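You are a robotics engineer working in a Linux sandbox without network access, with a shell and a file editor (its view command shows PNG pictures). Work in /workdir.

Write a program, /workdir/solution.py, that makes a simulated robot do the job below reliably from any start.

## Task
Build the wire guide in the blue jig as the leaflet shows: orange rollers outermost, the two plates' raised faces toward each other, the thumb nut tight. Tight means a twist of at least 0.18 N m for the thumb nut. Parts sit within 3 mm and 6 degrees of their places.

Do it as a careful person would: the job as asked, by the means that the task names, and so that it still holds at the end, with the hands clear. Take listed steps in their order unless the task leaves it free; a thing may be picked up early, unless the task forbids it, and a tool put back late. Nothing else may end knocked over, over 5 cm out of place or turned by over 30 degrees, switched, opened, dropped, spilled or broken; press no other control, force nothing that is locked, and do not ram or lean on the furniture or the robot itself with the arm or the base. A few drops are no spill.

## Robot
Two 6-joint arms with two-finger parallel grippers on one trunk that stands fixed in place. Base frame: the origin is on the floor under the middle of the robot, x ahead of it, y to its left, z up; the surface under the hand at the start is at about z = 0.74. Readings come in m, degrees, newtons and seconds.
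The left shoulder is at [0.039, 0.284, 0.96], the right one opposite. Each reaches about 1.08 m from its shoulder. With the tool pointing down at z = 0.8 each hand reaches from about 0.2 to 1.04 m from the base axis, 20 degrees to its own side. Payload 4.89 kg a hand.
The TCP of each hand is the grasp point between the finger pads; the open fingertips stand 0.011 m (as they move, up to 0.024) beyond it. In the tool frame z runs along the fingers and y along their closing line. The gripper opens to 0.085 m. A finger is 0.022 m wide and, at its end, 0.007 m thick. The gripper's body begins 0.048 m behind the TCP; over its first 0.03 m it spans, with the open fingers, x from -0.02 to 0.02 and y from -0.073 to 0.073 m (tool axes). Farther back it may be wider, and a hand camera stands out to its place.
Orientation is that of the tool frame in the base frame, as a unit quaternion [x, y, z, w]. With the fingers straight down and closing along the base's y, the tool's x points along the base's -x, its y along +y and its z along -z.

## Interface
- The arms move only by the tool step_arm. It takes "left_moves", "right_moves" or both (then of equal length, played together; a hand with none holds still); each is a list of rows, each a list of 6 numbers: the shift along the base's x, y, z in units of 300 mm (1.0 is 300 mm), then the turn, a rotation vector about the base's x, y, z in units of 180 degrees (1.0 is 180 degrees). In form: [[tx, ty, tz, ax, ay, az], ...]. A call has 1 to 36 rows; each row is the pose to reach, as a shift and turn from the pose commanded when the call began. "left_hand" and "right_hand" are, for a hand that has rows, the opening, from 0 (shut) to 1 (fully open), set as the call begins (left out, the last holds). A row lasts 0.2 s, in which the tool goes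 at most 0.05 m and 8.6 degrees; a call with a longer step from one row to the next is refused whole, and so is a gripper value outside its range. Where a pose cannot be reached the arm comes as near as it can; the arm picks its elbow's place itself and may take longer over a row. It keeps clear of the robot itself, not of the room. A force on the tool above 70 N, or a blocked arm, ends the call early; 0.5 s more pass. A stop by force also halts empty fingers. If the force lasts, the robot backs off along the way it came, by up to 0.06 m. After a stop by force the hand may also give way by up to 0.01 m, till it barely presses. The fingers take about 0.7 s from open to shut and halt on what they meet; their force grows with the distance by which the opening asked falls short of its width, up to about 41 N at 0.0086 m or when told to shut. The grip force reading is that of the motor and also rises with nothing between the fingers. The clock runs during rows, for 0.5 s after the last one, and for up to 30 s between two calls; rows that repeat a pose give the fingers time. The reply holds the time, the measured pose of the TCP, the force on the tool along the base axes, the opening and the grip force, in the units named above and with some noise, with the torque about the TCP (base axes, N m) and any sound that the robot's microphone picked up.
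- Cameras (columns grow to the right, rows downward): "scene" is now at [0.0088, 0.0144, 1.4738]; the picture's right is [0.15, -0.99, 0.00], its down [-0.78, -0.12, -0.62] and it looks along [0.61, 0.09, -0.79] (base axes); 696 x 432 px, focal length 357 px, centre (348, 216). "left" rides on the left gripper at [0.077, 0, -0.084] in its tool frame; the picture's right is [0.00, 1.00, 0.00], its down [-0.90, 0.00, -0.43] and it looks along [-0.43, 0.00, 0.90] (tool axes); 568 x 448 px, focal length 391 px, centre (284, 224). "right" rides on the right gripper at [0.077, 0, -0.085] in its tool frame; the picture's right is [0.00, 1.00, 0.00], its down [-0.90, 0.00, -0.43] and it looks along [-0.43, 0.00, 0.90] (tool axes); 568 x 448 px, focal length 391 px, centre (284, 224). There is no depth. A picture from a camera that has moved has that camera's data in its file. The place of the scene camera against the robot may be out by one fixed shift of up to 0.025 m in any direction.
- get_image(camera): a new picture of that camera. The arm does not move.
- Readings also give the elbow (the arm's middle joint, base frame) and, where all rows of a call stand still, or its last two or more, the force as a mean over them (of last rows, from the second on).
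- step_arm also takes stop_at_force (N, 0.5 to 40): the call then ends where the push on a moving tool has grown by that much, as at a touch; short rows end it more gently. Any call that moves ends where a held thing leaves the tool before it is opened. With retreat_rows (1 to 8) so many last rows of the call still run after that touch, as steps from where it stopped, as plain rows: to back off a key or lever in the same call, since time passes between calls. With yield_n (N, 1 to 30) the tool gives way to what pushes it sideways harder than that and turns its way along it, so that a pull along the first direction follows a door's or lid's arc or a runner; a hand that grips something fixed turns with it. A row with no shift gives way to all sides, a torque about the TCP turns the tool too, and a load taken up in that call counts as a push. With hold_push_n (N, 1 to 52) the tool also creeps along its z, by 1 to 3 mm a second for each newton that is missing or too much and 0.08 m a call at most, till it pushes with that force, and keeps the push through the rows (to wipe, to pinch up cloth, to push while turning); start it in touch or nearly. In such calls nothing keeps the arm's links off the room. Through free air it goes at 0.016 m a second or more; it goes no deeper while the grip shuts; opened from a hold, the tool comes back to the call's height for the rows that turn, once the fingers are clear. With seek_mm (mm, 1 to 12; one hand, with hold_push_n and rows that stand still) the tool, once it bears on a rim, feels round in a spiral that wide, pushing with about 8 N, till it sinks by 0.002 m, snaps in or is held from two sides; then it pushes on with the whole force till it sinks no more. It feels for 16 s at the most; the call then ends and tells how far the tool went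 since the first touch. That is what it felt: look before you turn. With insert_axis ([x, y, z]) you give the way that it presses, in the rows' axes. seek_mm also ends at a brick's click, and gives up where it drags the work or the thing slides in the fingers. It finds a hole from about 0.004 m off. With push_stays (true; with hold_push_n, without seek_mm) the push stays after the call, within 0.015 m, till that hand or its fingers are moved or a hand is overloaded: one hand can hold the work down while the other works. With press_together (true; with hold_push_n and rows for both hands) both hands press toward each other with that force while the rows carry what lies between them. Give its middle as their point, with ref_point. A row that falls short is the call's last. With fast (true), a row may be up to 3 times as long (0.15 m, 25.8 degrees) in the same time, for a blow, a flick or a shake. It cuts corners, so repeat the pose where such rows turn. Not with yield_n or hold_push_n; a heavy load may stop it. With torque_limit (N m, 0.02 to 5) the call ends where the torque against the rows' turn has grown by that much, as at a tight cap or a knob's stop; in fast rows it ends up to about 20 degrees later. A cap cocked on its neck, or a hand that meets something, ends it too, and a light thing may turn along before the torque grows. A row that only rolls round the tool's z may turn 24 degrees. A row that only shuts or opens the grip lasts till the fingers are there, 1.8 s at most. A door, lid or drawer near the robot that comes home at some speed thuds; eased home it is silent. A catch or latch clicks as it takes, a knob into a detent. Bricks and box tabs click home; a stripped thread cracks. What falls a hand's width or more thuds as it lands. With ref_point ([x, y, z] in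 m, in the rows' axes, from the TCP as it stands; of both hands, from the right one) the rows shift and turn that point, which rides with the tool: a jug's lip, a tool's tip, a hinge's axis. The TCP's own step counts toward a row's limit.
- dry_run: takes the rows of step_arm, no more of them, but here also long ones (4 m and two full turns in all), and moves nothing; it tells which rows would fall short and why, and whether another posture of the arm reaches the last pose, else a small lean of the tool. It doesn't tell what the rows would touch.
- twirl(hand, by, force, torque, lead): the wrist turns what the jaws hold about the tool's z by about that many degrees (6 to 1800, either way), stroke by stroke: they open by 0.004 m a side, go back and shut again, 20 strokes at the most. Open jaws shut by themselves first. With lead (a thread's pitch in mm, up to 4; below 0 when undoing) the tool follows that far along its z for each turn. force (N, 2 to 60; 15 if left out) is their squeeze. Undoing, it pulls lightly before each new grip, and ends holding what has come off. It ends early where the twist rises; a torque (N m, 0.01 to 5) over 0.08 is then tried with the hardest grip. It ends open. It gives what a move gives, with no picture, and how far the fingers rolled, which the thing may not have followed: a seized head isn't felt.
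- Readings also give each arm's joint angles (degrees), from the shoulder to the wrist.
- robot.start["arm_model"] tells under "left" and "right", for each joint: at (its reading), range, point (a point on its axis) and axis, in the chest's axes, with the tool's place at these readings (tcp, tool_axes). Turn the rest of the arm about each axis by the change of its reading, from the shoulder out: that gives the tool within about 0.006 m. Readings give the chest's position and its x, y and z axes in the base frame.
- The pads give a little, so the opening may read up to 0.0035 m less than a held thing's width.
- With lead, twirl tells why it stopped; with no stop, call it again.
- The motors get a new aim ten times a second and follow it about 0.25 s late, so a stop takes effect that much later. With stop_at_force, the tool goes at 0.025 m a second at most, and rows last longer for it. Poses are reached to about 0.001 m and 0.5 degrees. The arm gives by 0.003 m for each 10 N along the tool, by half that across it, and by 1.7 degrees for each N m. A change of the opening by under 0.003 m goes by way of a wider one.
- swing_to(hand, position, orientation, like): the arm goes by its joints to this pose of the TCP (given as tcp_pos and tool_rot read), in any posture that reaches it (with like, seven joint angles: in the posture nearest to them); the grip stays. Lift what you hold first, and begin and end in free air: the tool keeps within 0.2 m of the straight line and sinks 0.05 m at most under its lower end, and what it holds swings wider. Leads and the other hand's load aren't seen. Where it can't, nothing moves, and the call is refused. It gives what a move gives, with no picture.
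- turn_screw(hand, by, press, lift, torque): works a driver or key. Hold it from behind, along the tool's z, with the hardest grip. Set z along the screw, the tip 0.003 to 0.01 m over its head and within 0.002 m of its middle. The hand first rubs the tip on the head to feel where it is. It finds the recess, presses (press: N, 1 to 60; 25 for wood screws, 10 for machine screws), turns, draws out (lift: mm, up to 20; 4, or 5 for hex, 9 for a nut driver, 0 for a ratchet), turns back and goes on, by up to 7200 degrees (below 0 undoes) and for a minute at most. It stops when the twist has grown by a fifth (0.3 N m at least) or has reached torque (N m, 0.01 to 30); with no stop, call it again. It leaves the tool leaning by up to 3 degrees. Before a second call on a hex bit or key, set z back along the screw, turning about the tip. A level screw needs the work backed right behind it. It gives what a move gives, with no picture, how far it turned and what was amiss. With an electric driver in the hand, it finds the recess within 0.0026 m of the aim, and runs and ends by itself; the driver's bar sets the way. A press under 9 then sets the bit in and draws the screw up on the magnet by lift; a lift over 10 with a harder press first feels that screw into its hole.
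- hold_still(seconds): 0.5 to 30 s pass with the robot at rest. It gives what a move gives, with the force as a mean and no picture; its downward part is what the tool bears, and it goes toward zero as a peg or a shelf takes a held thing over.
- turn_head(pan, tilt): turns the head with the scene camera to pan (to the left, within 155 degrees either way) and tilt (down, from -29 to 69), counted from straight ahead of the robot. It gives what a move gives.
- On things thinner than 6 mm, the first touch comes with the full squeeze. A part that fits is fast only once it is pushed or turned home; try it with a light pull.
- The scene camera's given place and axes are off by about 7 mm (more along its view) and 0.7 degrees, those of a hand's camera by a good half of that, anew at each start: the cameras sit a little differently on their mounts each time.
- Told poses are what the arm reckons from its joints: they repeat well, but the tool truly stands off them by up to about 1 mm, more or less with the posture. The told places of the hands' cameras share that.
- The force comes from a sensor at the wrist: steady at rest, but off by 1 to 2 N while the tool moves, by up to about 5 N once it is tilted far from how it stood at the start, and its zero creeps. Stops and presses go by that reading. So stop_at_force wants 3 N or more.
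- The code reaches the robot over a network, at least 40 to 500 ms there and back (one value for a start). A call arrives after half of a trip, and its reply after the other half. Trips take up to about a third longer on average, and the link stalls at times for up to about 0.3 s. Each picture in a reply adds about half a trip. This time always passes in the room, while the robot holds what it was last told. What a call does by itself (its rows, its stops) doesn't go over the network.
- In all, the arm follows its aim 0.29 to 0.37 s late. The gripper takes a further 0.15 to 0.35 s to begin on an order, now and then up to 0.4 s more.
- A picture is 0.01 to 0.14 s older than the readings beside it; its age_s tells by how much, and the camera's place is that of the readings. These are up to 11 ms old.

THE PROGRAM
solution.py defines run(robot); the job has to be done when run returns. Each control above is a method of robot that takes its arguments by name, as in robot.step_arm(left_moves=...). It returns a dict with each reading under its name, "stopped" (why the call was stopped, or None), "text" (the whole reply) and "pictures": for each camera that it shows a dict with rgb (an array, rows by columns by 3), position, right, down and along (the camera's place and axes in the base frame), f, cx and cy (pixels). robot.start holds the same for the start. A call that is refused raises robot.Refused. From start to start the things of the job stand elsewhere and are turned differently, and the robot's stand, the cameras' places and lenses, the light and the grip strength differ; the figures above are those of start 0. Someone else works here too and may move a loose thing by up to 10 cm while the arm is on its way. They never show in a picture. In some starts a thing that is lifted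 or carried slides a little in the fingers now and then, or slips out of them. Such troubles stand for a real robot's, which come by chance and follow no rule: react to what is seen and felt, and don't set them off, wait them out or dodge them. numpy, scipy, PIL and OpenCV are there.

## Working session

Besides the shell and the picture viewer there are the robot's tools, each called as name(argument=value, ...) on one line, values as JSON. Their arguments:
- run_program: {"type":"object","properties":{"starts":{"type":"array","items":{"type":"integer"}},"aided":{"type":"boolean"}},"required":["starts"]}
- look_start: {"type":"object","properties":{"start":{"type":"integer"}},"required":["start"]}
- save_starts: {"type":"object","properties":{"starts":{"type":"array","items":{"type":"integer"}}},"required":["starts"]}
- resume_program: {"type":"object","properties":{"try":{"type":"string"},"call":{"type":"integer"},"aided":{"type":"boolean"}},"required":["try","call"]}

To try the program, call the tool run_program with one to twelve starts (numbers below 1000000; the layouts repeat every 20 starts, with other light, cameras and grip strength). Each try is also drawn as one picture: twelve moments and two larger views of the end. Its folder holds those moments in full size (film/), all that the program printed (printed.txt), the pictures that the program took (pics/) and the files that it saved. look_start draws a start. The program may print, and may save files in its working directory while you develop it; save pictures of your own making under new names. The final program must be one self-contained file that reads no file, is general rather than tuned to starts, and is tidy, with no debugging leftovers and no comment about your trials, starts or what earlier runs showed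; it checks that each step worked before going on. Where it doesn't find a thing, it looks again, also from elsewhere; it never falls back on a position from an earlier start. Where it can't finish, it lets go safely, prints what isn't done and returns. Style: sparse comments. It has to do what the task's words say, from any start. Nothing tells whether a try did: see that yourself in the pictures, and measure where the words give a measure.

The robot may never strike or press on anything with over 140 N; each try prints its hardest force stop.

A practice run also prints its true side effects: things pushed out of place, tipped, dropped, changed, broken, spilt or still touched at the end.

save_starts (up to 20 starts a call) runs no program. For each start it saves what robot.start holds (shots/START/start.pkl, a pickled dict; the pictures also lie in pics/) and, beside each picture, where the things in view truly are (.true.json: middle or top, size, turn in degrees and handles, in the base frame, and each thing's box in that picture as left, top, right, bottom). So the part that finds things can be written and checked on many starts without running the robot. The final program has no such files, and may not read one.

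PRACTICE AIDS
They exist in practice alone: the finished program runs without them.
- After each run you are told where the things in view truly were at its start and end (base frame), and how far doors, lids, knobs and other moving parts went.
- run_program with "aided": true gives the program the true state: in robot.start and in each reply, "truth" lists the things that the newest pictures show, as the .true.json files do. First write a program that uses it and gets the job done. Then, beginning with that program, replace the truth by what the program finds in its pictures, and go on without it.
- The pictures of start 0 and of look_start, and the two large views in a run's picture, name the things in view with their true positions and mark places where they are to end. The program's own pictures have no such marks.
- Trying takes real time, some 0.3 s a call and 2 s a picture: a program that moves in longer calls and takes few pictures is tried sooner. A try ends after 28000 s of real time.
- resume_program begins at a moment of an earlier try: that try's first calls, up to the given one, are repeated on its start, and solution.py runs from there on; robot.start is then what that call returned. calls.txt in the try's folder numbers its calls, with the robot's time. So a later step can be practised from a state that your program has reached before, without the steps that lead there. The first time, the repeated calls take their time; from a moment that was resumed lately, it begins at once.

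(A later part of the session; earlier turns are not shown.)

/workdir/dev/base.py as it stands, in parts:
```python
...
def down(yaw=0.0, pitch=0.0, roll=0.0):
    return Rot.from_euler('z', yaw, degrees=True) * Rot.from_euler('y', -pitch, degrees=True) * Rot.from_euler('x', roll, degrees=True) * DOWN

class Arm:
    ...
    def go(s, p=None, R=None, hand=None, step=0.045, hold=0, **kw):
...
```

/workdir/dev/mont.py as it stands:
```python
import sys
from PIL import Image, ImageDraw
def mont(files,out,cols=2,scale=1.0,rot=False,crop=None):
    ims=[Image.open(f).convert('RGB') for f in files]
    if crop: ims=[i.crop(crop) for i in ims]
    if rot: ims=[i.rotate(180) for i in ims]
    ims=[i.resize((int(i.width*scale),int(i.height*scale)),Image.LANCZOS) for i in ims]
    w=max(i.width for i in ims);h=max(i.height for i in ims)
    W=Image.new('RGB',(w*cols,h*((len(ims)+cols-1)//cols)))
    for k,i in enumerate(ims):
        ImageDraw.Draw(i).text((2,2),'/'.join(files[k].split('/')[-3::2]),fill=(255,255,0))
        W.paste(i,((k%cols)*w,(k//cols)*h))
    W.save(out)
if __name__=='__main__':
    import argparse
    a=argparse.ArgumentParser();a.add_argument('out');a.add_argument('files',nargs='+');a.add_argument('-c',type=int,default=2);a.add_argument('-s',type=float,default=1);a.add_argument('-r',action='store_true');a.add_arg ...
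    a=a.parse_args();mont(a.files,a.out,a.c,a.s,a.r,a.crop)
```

View /workdir/tmp/a.png

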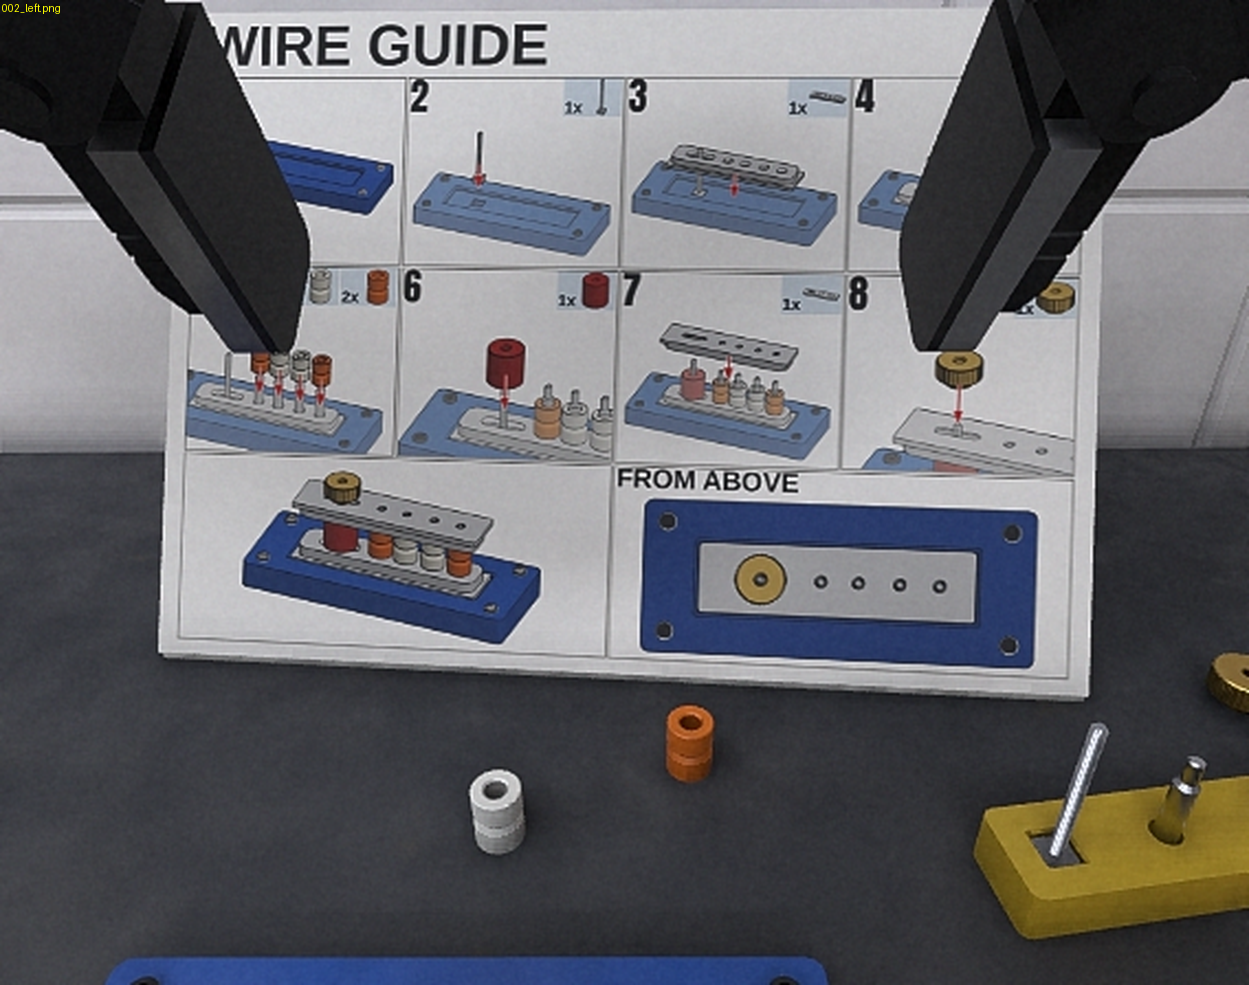

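View /workdir/tmp/b.png

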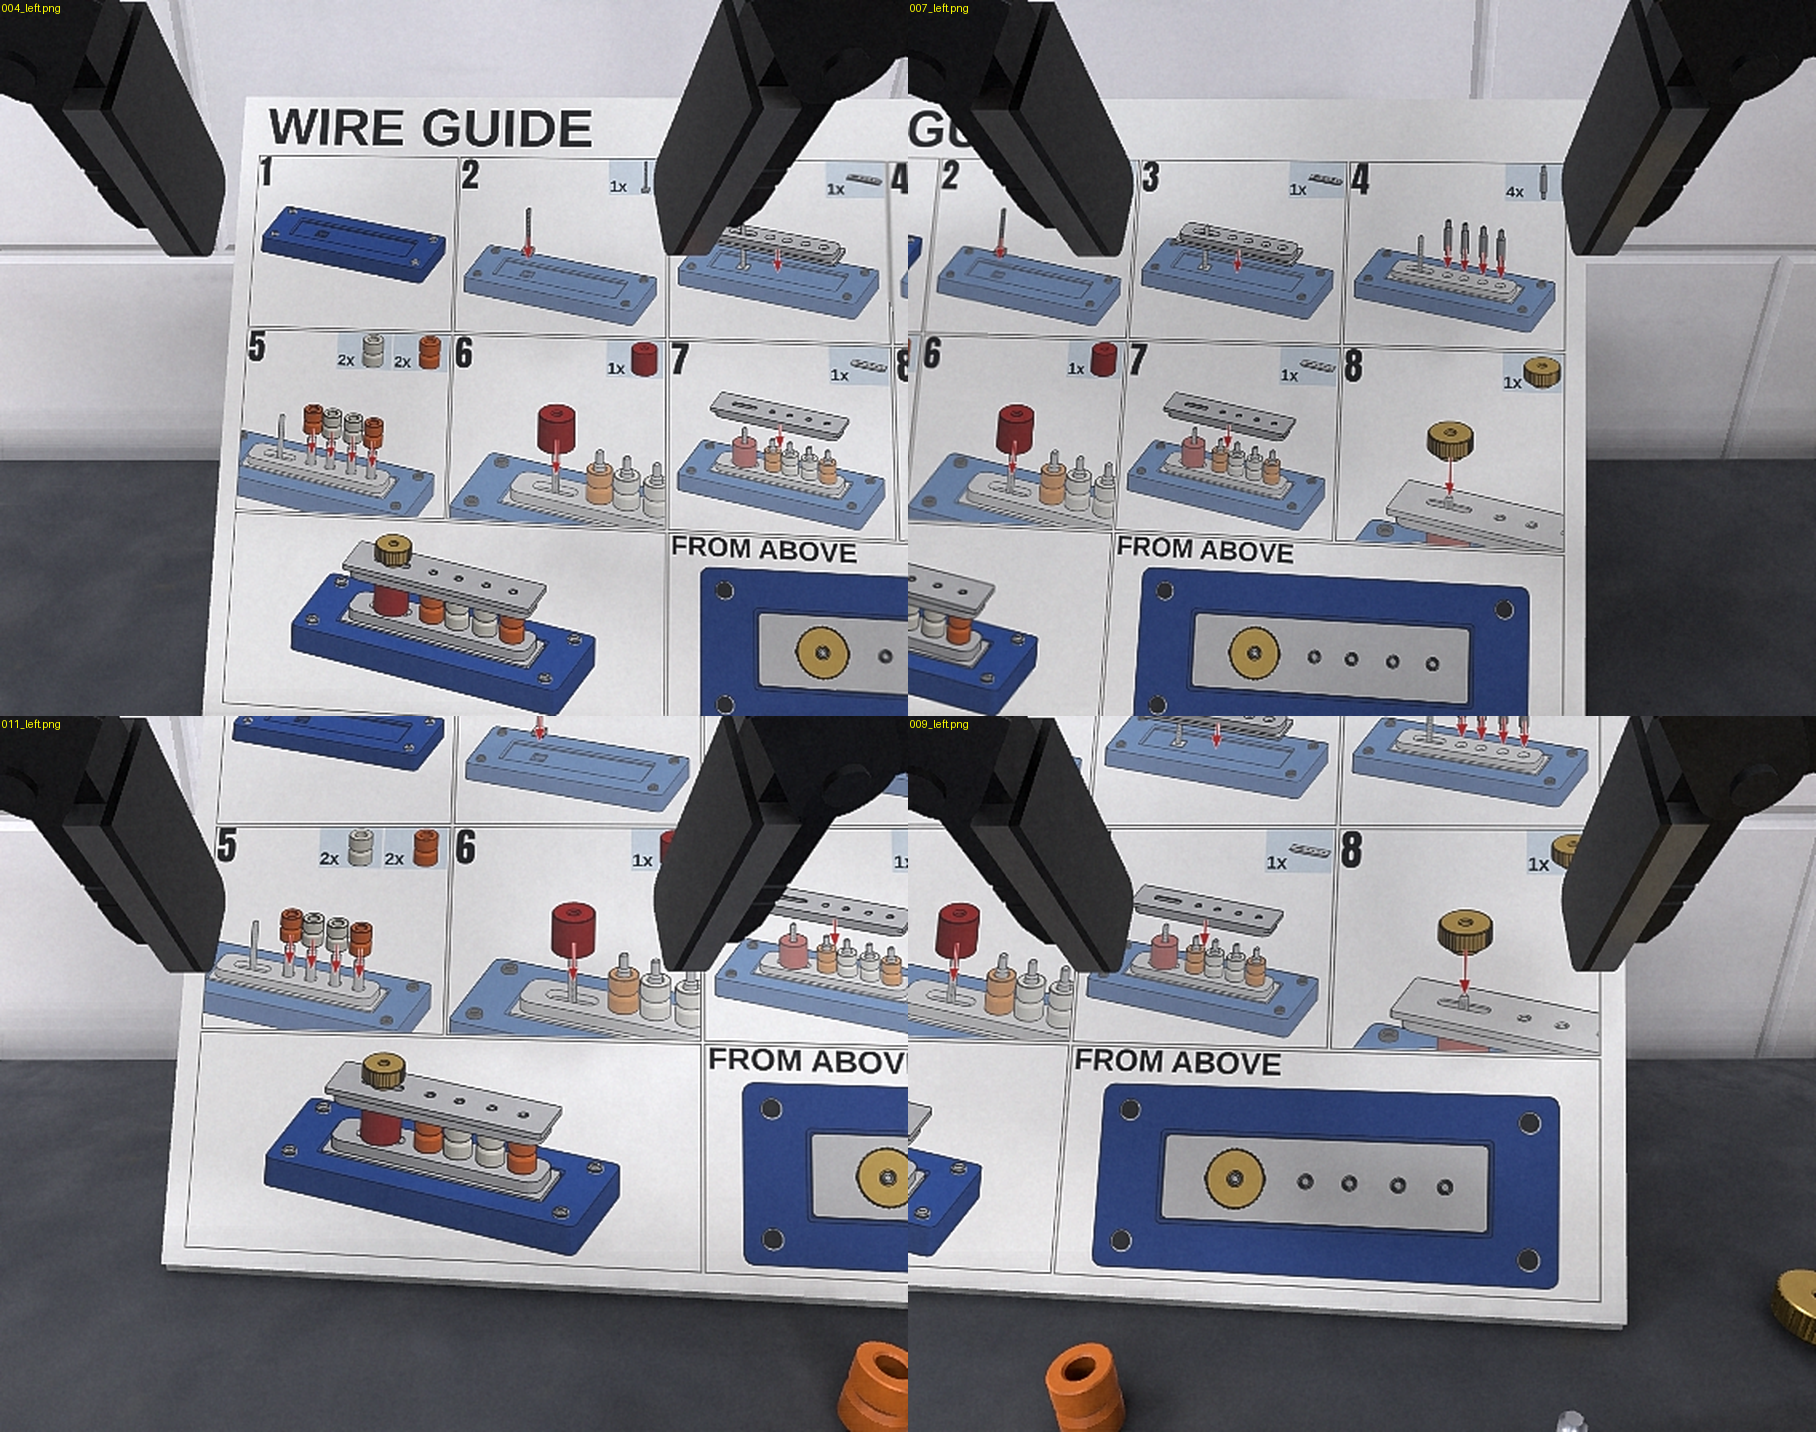

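View /workdir/tmp/c.png

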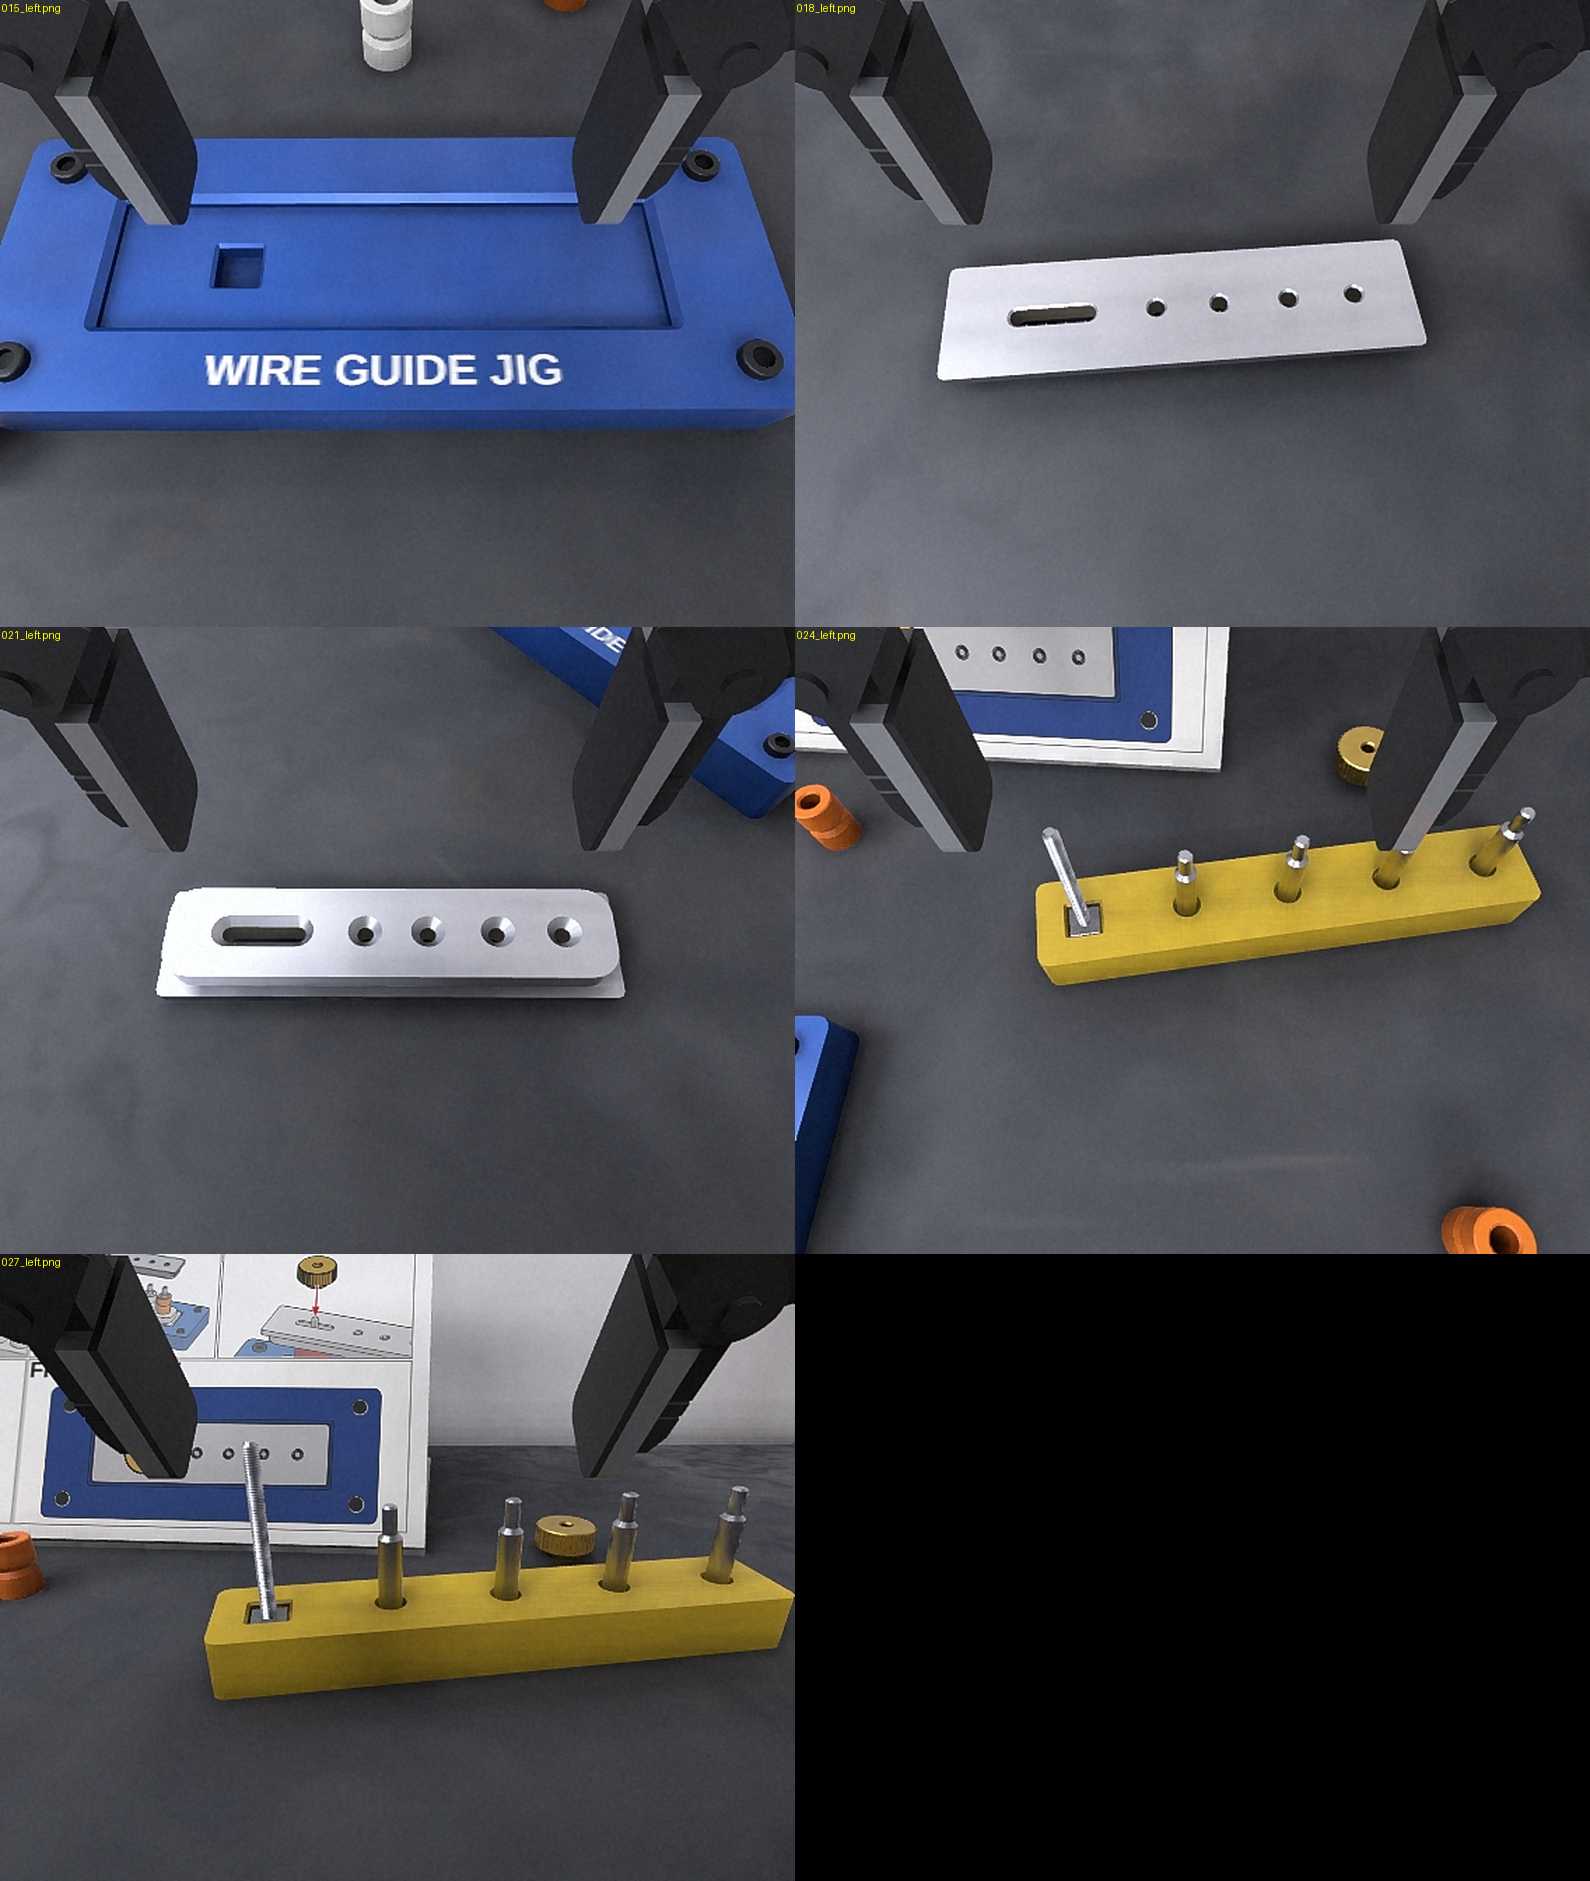

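```bash
cd /workdir; python3 dev/mont.py tmp/a.png $(for i in $(seq 0 19); do echo shots/$i/pics/000_left.png; done) -c 5 -s 0.7 -r; python3 -c "
import json,pickle,numpy as np
from scipy.spatial.transform import Rotation as Rot
for s in range(20):
    th={}
    for c in ['scene','left','right']:
        d=json.load(open(f'shots/{s}/pics/000_{c}.true.json'))
        for t in d['things']: th[(t['name'],tuple(t['centre']))]=t
    st=pickle.load(open(f'shots/{s}/start.pkl','rb'))
    p=st['pictures']['scene']; im=p['rgb'].astype(int)
    import cv2
    m=((im[...,2]>1.6*im[...,0])&(im[...,2]>1.35*im[...,1])&(im[...,2]>60)).astype(np.uint8)
    n,l,stt,ce=cv2.connectedComponentsWithStats(m)
    k=1+np.argmax(stt[1:,4]); u,v=ce[k]
    r=p['along']+p['right']*(u-p['cx'])/p['f']+p['down']*(v-p['cy'])/p['f']
    J=p['position']+r*(0.755-p['position'][2])/r[2]
    pts=[]
    for t in th.values():
        if t['name']=='axle stand':
            a=np.radians(t['yaw']); pts.append(('pin4',np.array(t['centre'][:2])+0.08*np.array([np.cos(a),np.sin(a)])))
        elif t['name'] not in('leaflet','axle pin'): pts.append((t['name'][:6],np.array(t['centre'][:2])))
    dl=sorted([(round(float(np.hypot(*(q-[0.06,0.42]))),3),n) for n,q in pts])[::-1]
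    c=st['pictures']['left']; R=Rot.from_quat(st['left_tool_rot'])
    print(s,'jig',J[:2].round(3),'dR',round(np.hypot(*(J[:2]-[0.06,-0.42])),3),'dL',round(np.hypot(*(J[:2]-[0.06,0.42])),3),dl[:4],dl[-1], R.inv().apply(c['position']-st['left_tcp_pos']).round(4),R.inv().apply(c['along']).round(4))
"
```

```text
0 jig [0.661 0.118] dR 0.806 dL 0.672 [(0.979, 'thumb '), (0.95, 'pin4'), (0.838, 'orange'), (0.834, 'square')] (0.545, 'rail p') [ 0.0772 -0.0007 -0.0841] [-0.4322 -0.002   0.9018]
1 jig [0.667 0.085] dR 0.789 dL 0.693 [(1.001, 'orange'), (0.961, 'pin4'), (0.839, 'white '), (0.838, 'square')] (0.531, 'rail p') [ 0.0772  0.0007 -0.084 ] [-4.303e-01 -2.000e-04  9.027e-01]
2 jig [0.714 0.171] dR 0.882 dL 0.7 [(0.976, 'orange'), (0.926, 'pin4'), (0.843, 'square'), (0.8, 'thumb ')] (0.508, 'rail p') [ 0.0769 -0.0007 -0.0845] [-4.315e-01  8.000e-04  9.021e-01]
3 jig [0.619 0.235] dR 0.861 dL 0.589 [(0.929, 'white '), (0.815, 'pin4'), (0.751, 'spacer'), (0.718, 'square')] (0.466, 'rail p') [ 0.0775  0.0009 -0.084 ] [-0.4289 -0.0017  0.9034]
4 jig [0.769 0.197] dR 0.94 dL 0.743 [(0.923, 'pin4'), (0.852, 'orange'), (0.801, 'white '), (0.768, 'thumb ')] (0.535, 'rail p') [ 0.0774 -0.0001 -0.0842] [-0.4299  0.      0.9028]
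5 jig [0.591 0.091] dR 0.737 dL 0.625 [(0.939, 'white '), (0.883, 'pin4'), (0.811, 'orange'), (0.787, 'square')] (0.413, 'rail p') [ 0.077  -0.0008 -0.084 ] [-4.309e-01 -7.000e-04  9.024e-01]
6 jig [0.674 0.195] dR 0.869 dL 0.654 [(0.829, 'spacer'), (0.793, 'pin4'), (0.754, 'white '), (0.75, 'orange')] (0.467, 'white ') [ 0.0761  0.0007 -0.0847] [-0.4298 -0.0017  0.9029]
7 jig [0.613 0.232] dR 0.855 dL 0.584 [(0.898, 'thumb '), (0.837, 'orange'), (0.806, 'pin4'), (0.741, 'white ')] (0.439, 'rail p') [ 0.0767 -0.0005 -0.0846] [-0.4307  0.0011  0.9025]
8 jig [0.74  0.231] dR 0.941 dL 0.706 [(0.938, 'spacer'), (0.913, 'white '), (0.873, 'white '), (0.873, 'pin4')] (0.533, 'rail p') [ 0.0767  0.001  -0.0843] [-0.4315 -0.0015  0.9022]
9 jig [0.775 0.244] dR 0.976 dL 0.736 [(0.952, 'pin4'), (0.93, 'orange'), (0.811, 'white '), (0.801, 'spacer')] (0.501, 'rail p') [ 0.0774 -0.0006 -0.0842] [-4.315e-01 -5.000e-04  9.021e-01]
10 jig [0.734 0.189] dR 0.908 dL 0.712 [(0.978, 'orange'), (0.928, 'pin4'), (0.88, 'white '), (0.831, 'square')] (0.492, 'rail p') [ 0.0759  0.0006 -0.0843] [-4.307e-01  6.000e-04  9.025e-01]
11 jig [0.63  0.194] dR 0.838 dL 0.613 [(0.883, 'thumb '), (0.88, 'orange'), (0.827, 'spacer'), (0.805, 'pin4')] (0.465, 'rail p') [ 0.0778  0.0004 -0.0842] [-4.316e-01  1.000e-04  9.021e-01]
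12 jig [0.597 0.122] dR 0.763 dL 0.615 [(0.994, 'thumb '), (0.828, 'pin4'), (0.758, 'white '), (0.725, 'square')] (0.421, 'rail p') [ 0.0777  0.0003 -0.0845] [-4.288e-01  2.000e-04  9.034e-01]
13 jig [0.621 0.229] dR 0.858 dL 0.593 [(0.792, 'orange'), (0.738, 'pin4'), (0.685, 'white '), (0.669, 'orange')] (0.37, 'rail p') [ 0.076   0.0001 -0.0845] [-4.301e-01  4.000e-04  9.028e-01]
14 jig [0.703 0.177] dR 0.878 dL 0.688 [(0.915, 'pin4'), (0.827, 'white '), (0.791, 'square'), (0.762, 'spacer')] (0.515, 'orange') [ 0.0774  0.0004 -0.0845] [-4.305e-01  2.000e-04  9.026e-01]
15 jig [0.719 0.12 ] dR 0.852 dL 0.724 [(0.968, 'pin4'), (0.914, 'square'), (0.897, 'white '), (0.826, 'orange')] (0.521, 'rail p') [ 0.0762 -0.0005 -0.0843] [-0.4319 -0.001   0.9019]
16 jig [0.617 0.11 ] dR 0.768 dL 0.637 [(0.931, 'spacer'), (0.893, 'pin4'), (0.791, 'thumb '), (0.778, 'square')] (0.358, 'rail p') [ 0.0778 -0.0002 -0.0843] [-4.315e-01 -6.000e-04  9.020e-01]
17 jig [0.767 0.092] dR 0.873 dL 0.78 [(1.036, 'white '), (0.98, 'orange'), (0.938, 'orange'), (0.932, 'pin4')] (0.607, 'spacer') [ 0.0718  0.0008 -0.0744] [-0.4304 -0.001   0.9026]
18 jig [0.764 0.187] dR 0.929 dL 0.741 [(1.066, 'spacer'), (0.925, 'white '), (0.898, 'white '), (0.868, 'pin4')] (0.525, 'rail p') [ 0.0774 -0.0004 -0.0845] [-0.4288  0.0012  0.9034]
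19 jig [0.688 0.146] dR 0.845 dL 0.685 [(0.949, 'pin4'), (0.837, 'square'), (0.777, 'orange'), (0.768, 'spacer')] (0.473, 'rail p') [ 0.0766  0.0011 -0.0845] [-0.4303  0.0024  0.9027]
```

View /workdir/tmp/a.png

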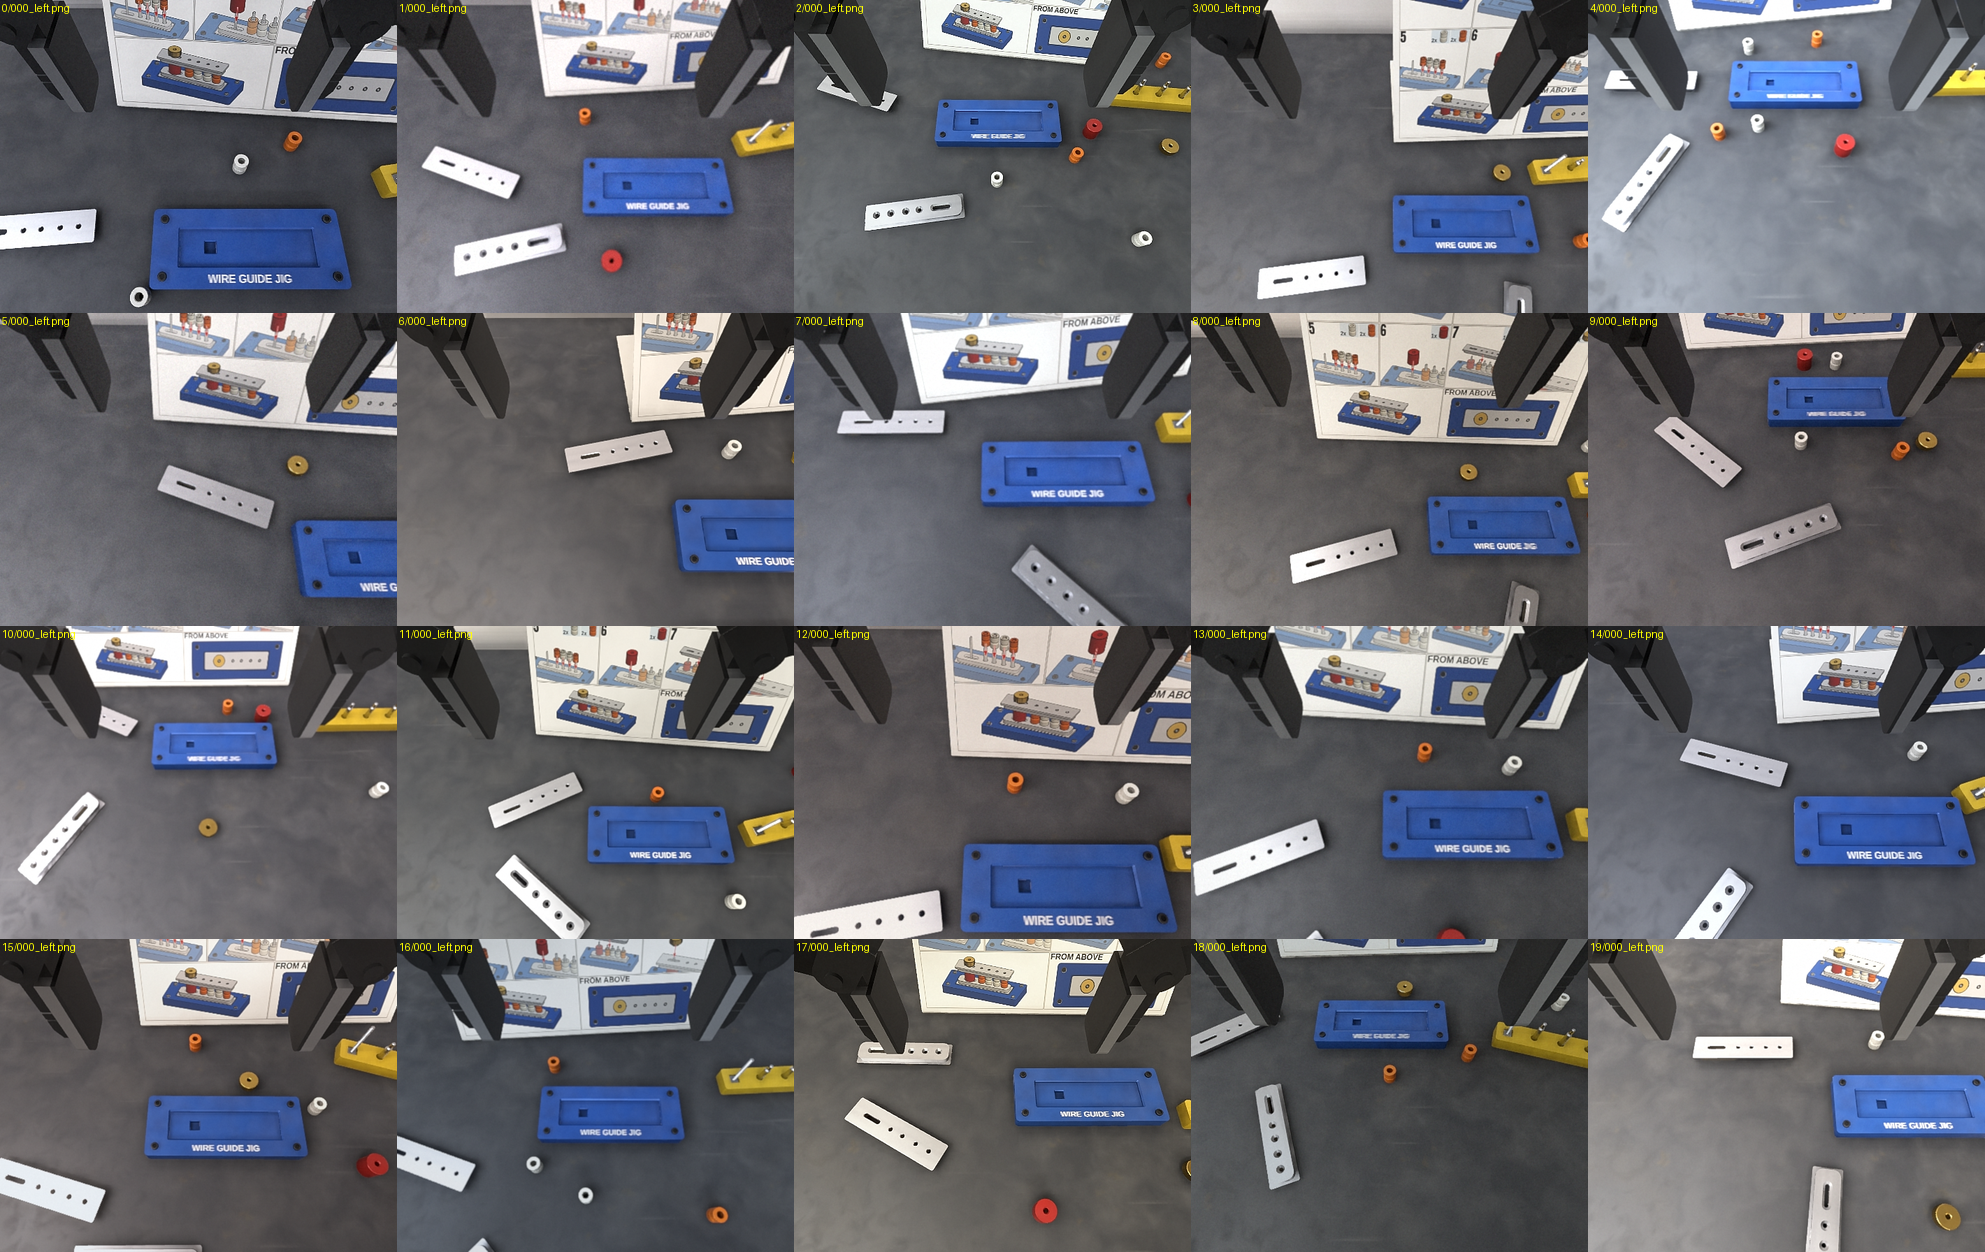

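```bash
cd /workdir; cat dev/base.py > solution.py; cat >> solution.py <<'EOF'

def run(robot):
    L = Arm(robot, 'left')
    log = []
    def shot(tag, p, R):
        r = L.go(p, R, hold=2)
        pic = L.pic()['pictures']['left']
        log.append((tag, {k: v for k, v in r.items() if k not in ('pictures',)}, pic))
    J = np.array([0.661, 0.12])
    L.go([0.66, 0.15, 0.92], down(0))
    for yaw, z, pitch in [(5, 0.84, 0), (50, 0.83, 0), (85, 0.82, 0), (130, 0.84, 0), (60, 0.87, -20), (-8, 0.86, -25), (-50, 0.83, 0), (-95, 0.82, 0), (-140, 0.84, 0), (-80, 0.84, 20), (-10, 0.82, 25)]:
        shot('jig', [*J, z], down(yaw, pitch))
    L.go([0.66, 0.15, 0.88], down(0))
    for yaw, z, pitch in [(10, 0.80, 0), (85, 0.79, 0), (-5, 0.80, -20), (-85, 0.79, 0), (-10, 0.79, 35)]:
        shot('plate_down', [0.68, 0.378, z], down(yaw, pitch))
    L.go([0.66, 0.378, 0.88], down(0))
    L.go([0.48, 0.072, 0.88], down(50))
    for yaw, z, pitch in [(60, 0.80, 0), (135, 0.79, 0), (45, 0.80, -20), (-35, 0.79, 0), (40, 0.79, 35), (-45, 0.78, 35)]:
        shot('plate_up', [0.48, 0.072, z], down(yaw, pitch))
    L.go([0.48, 0.072, 0.88], down(0))
    for name, xy in [('spacer', (0.552, -0.173)), ('roller', (0.631, -0.194))]:
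        L.go([*xy, 0.85], down(0))
        for yaw, z, pitch in [(0, 0.785, 0), (-90, 0.785, 0), (-45, 0.785, -25), (-45, 0.775, 35)]:
            shot(name, [*xy, z], down(yaw, pitch))
        L.go([*xy, 0.87], down(0))
    for p, yaw, pitch in [((0.745, -0.09, 0.85), 0, 0), ((0.745, -0.09, 0.85), -45, 0), ((0.745, -0.09, 0.85), -100, 0), ((0.745, -0.09, 0.85), 60, 0), ((0.745, -0.09, 0.86), -10, -20), ((0.745, -0.09, 0.84), 0, 30),((0.73, -0.09, 0.83), -20, 40)]:
        shot('stand', p, down(yaw, pitch))
    L.go([0.70, -0.10, 0.9], down(0, 0))
    L.go([0.60, 0.30, 0.95], down(0, 0))
    for h in (1, 0.75, 0.5, 0.25, 0.1, 0):
        L.go(hand=h, hold=5)
        shot('hand', L.p, L.R)
    L = Arm(robot, 'right')
    L.go([0.831, -0.184, 0.87], down(0))
    def shot(tag, p, R):
        r = L.go(p, R, hold=2)
        pic = L.pic()['pictures']['right']
        log.append((tag, {k: v for k, v in r.items() if k not in ('pictures',)}, pic))
    for yaw, z, pitch in [(0, 0.82, 0), (90, 0.81, 0), (110, 0.79, -20), (100, 0.79, 30)]:
        shot('nut', [0.831, -0.184, z], down(yaw, pitch))
    L.go([0.831, -0.184, 0.9], down(90))
    pickle.dump(log, open('data0.pkl', 'wb'))
EOF
```

```text
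(no output)
```

run_program(starts=[0], aided=true)

```text
start 0: the program ran to its end; ended at 161 s after 113 calls; force stops 0; side effects: none; picture: runs/003_start0/film.png
truly, at the start (base frame, m): square head bolt middle [0.741, -0.061, 0.783], turned -82.0 degrees; rail plate middle [0.48, 0.072, 0.746], turned -39.0 degrees; rail plate middle [0.68, 0.378, 0.746], turned -86.0 degrees; axle pin middle [0.746, -0.101, 0.769], turned -82.0 degrees; orange roller middle [0.631, -0.194, 0.752], turned 94.0 degrees; white roller middle [0.611, 0.244, 0.752], turned 40.0 degrees; axle pin middle [0.758, -0.18, 0.769], turned -82.0 degrees; white roller middle [0.762, 0.13, 0.752], turned -55.0 degrees; axle pin middle [0.764, -0.219, 0.769], turned -82.0 degrees; orange roller middle [0.795, 0.059, 0.752], turned 30.0 degrees; spacer middle [0.552, -0.173, 0.753], turned -125.0 degrees; thumb nut middle [0.831, -0.184, 0.748], turned -77.0 degrees; leaflet middle [0.94, 0.086, 0.873], turned -94.0 degrees; axle stand middle [0.752, -0.14, 0.75], turned -82.0 degrees
truly, at the end (base frame, m): square head bolt middle [0.741, -0.061, 0.783], turned -82.0 degrees; rail plate middle [0.48, 0.072, 0.746], turned -39.0 degrees; rail plate middle [0.68, 0.378, 0.746], turned -86.0 degrees; axle pin middle [0.746, -0.101, 0.769], turned -82.0 degrees; orange roller middle [0.631, -0.194, 0.752], turned 94.0 degrees; axle pin middle [0.752, -0.14, 0.769], turned -82.0 degrees; white roller middle [0.611, 0.244, 0.752], turned 40.0 degrees; axle pin middle [0.758, -0.18, 0.769], turned -82.0 degrees; white roller middle [0.762, 0.13, 0.752], turned -55.0 degrees; axle pin middle [0.764, -0.219, 0.769], turned -82.0 degrees; orange roller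 middle [0.795, 0.059, 0.752], turned 30.0 degrees; spacer middle [0.552, -0.173, 0.753], turned -125.0 degrees; thumb nut middle [0.831, -0.184, 0.748], turned -77.0 degrees; axle stand middle [0.752, -0.14, 0.75], turned -82.0 degrees; leaflet middle [0.94, 0.086, 0.873], turned -94.0 degrees
```

```bash
cd /workdir; ls runs/003_start0 runs/003_start0/pics | head -20; find . -name data0.pkl; cd runs/003_start0/pics; F=$(ls *.png | tail -n +4); python3 /workdir/dev/mont.py /workdir/tmp/a.png $(echo $F | cut -d' ' -f1-22) -c 5 -s 0.7 -r;  python3 /workdir/dev/mont.py /workdir/tmp/b.png $(echo $F | cut -d' ' -f23-) -c 5 -s 0.7 -r
```

```text
runs/003_start0:
calls.txt
data0.pkl
film
film.png
pics
printed.txt
solution.py

runs/003_start0/pics:
000_left.json
000_left.png
000_right.json
000_right.png
000_scene.json
000_scene.png
003_left.json
003_left.png
006_left.json
006_left.png
./runs/003_start0/data0.pkl
```

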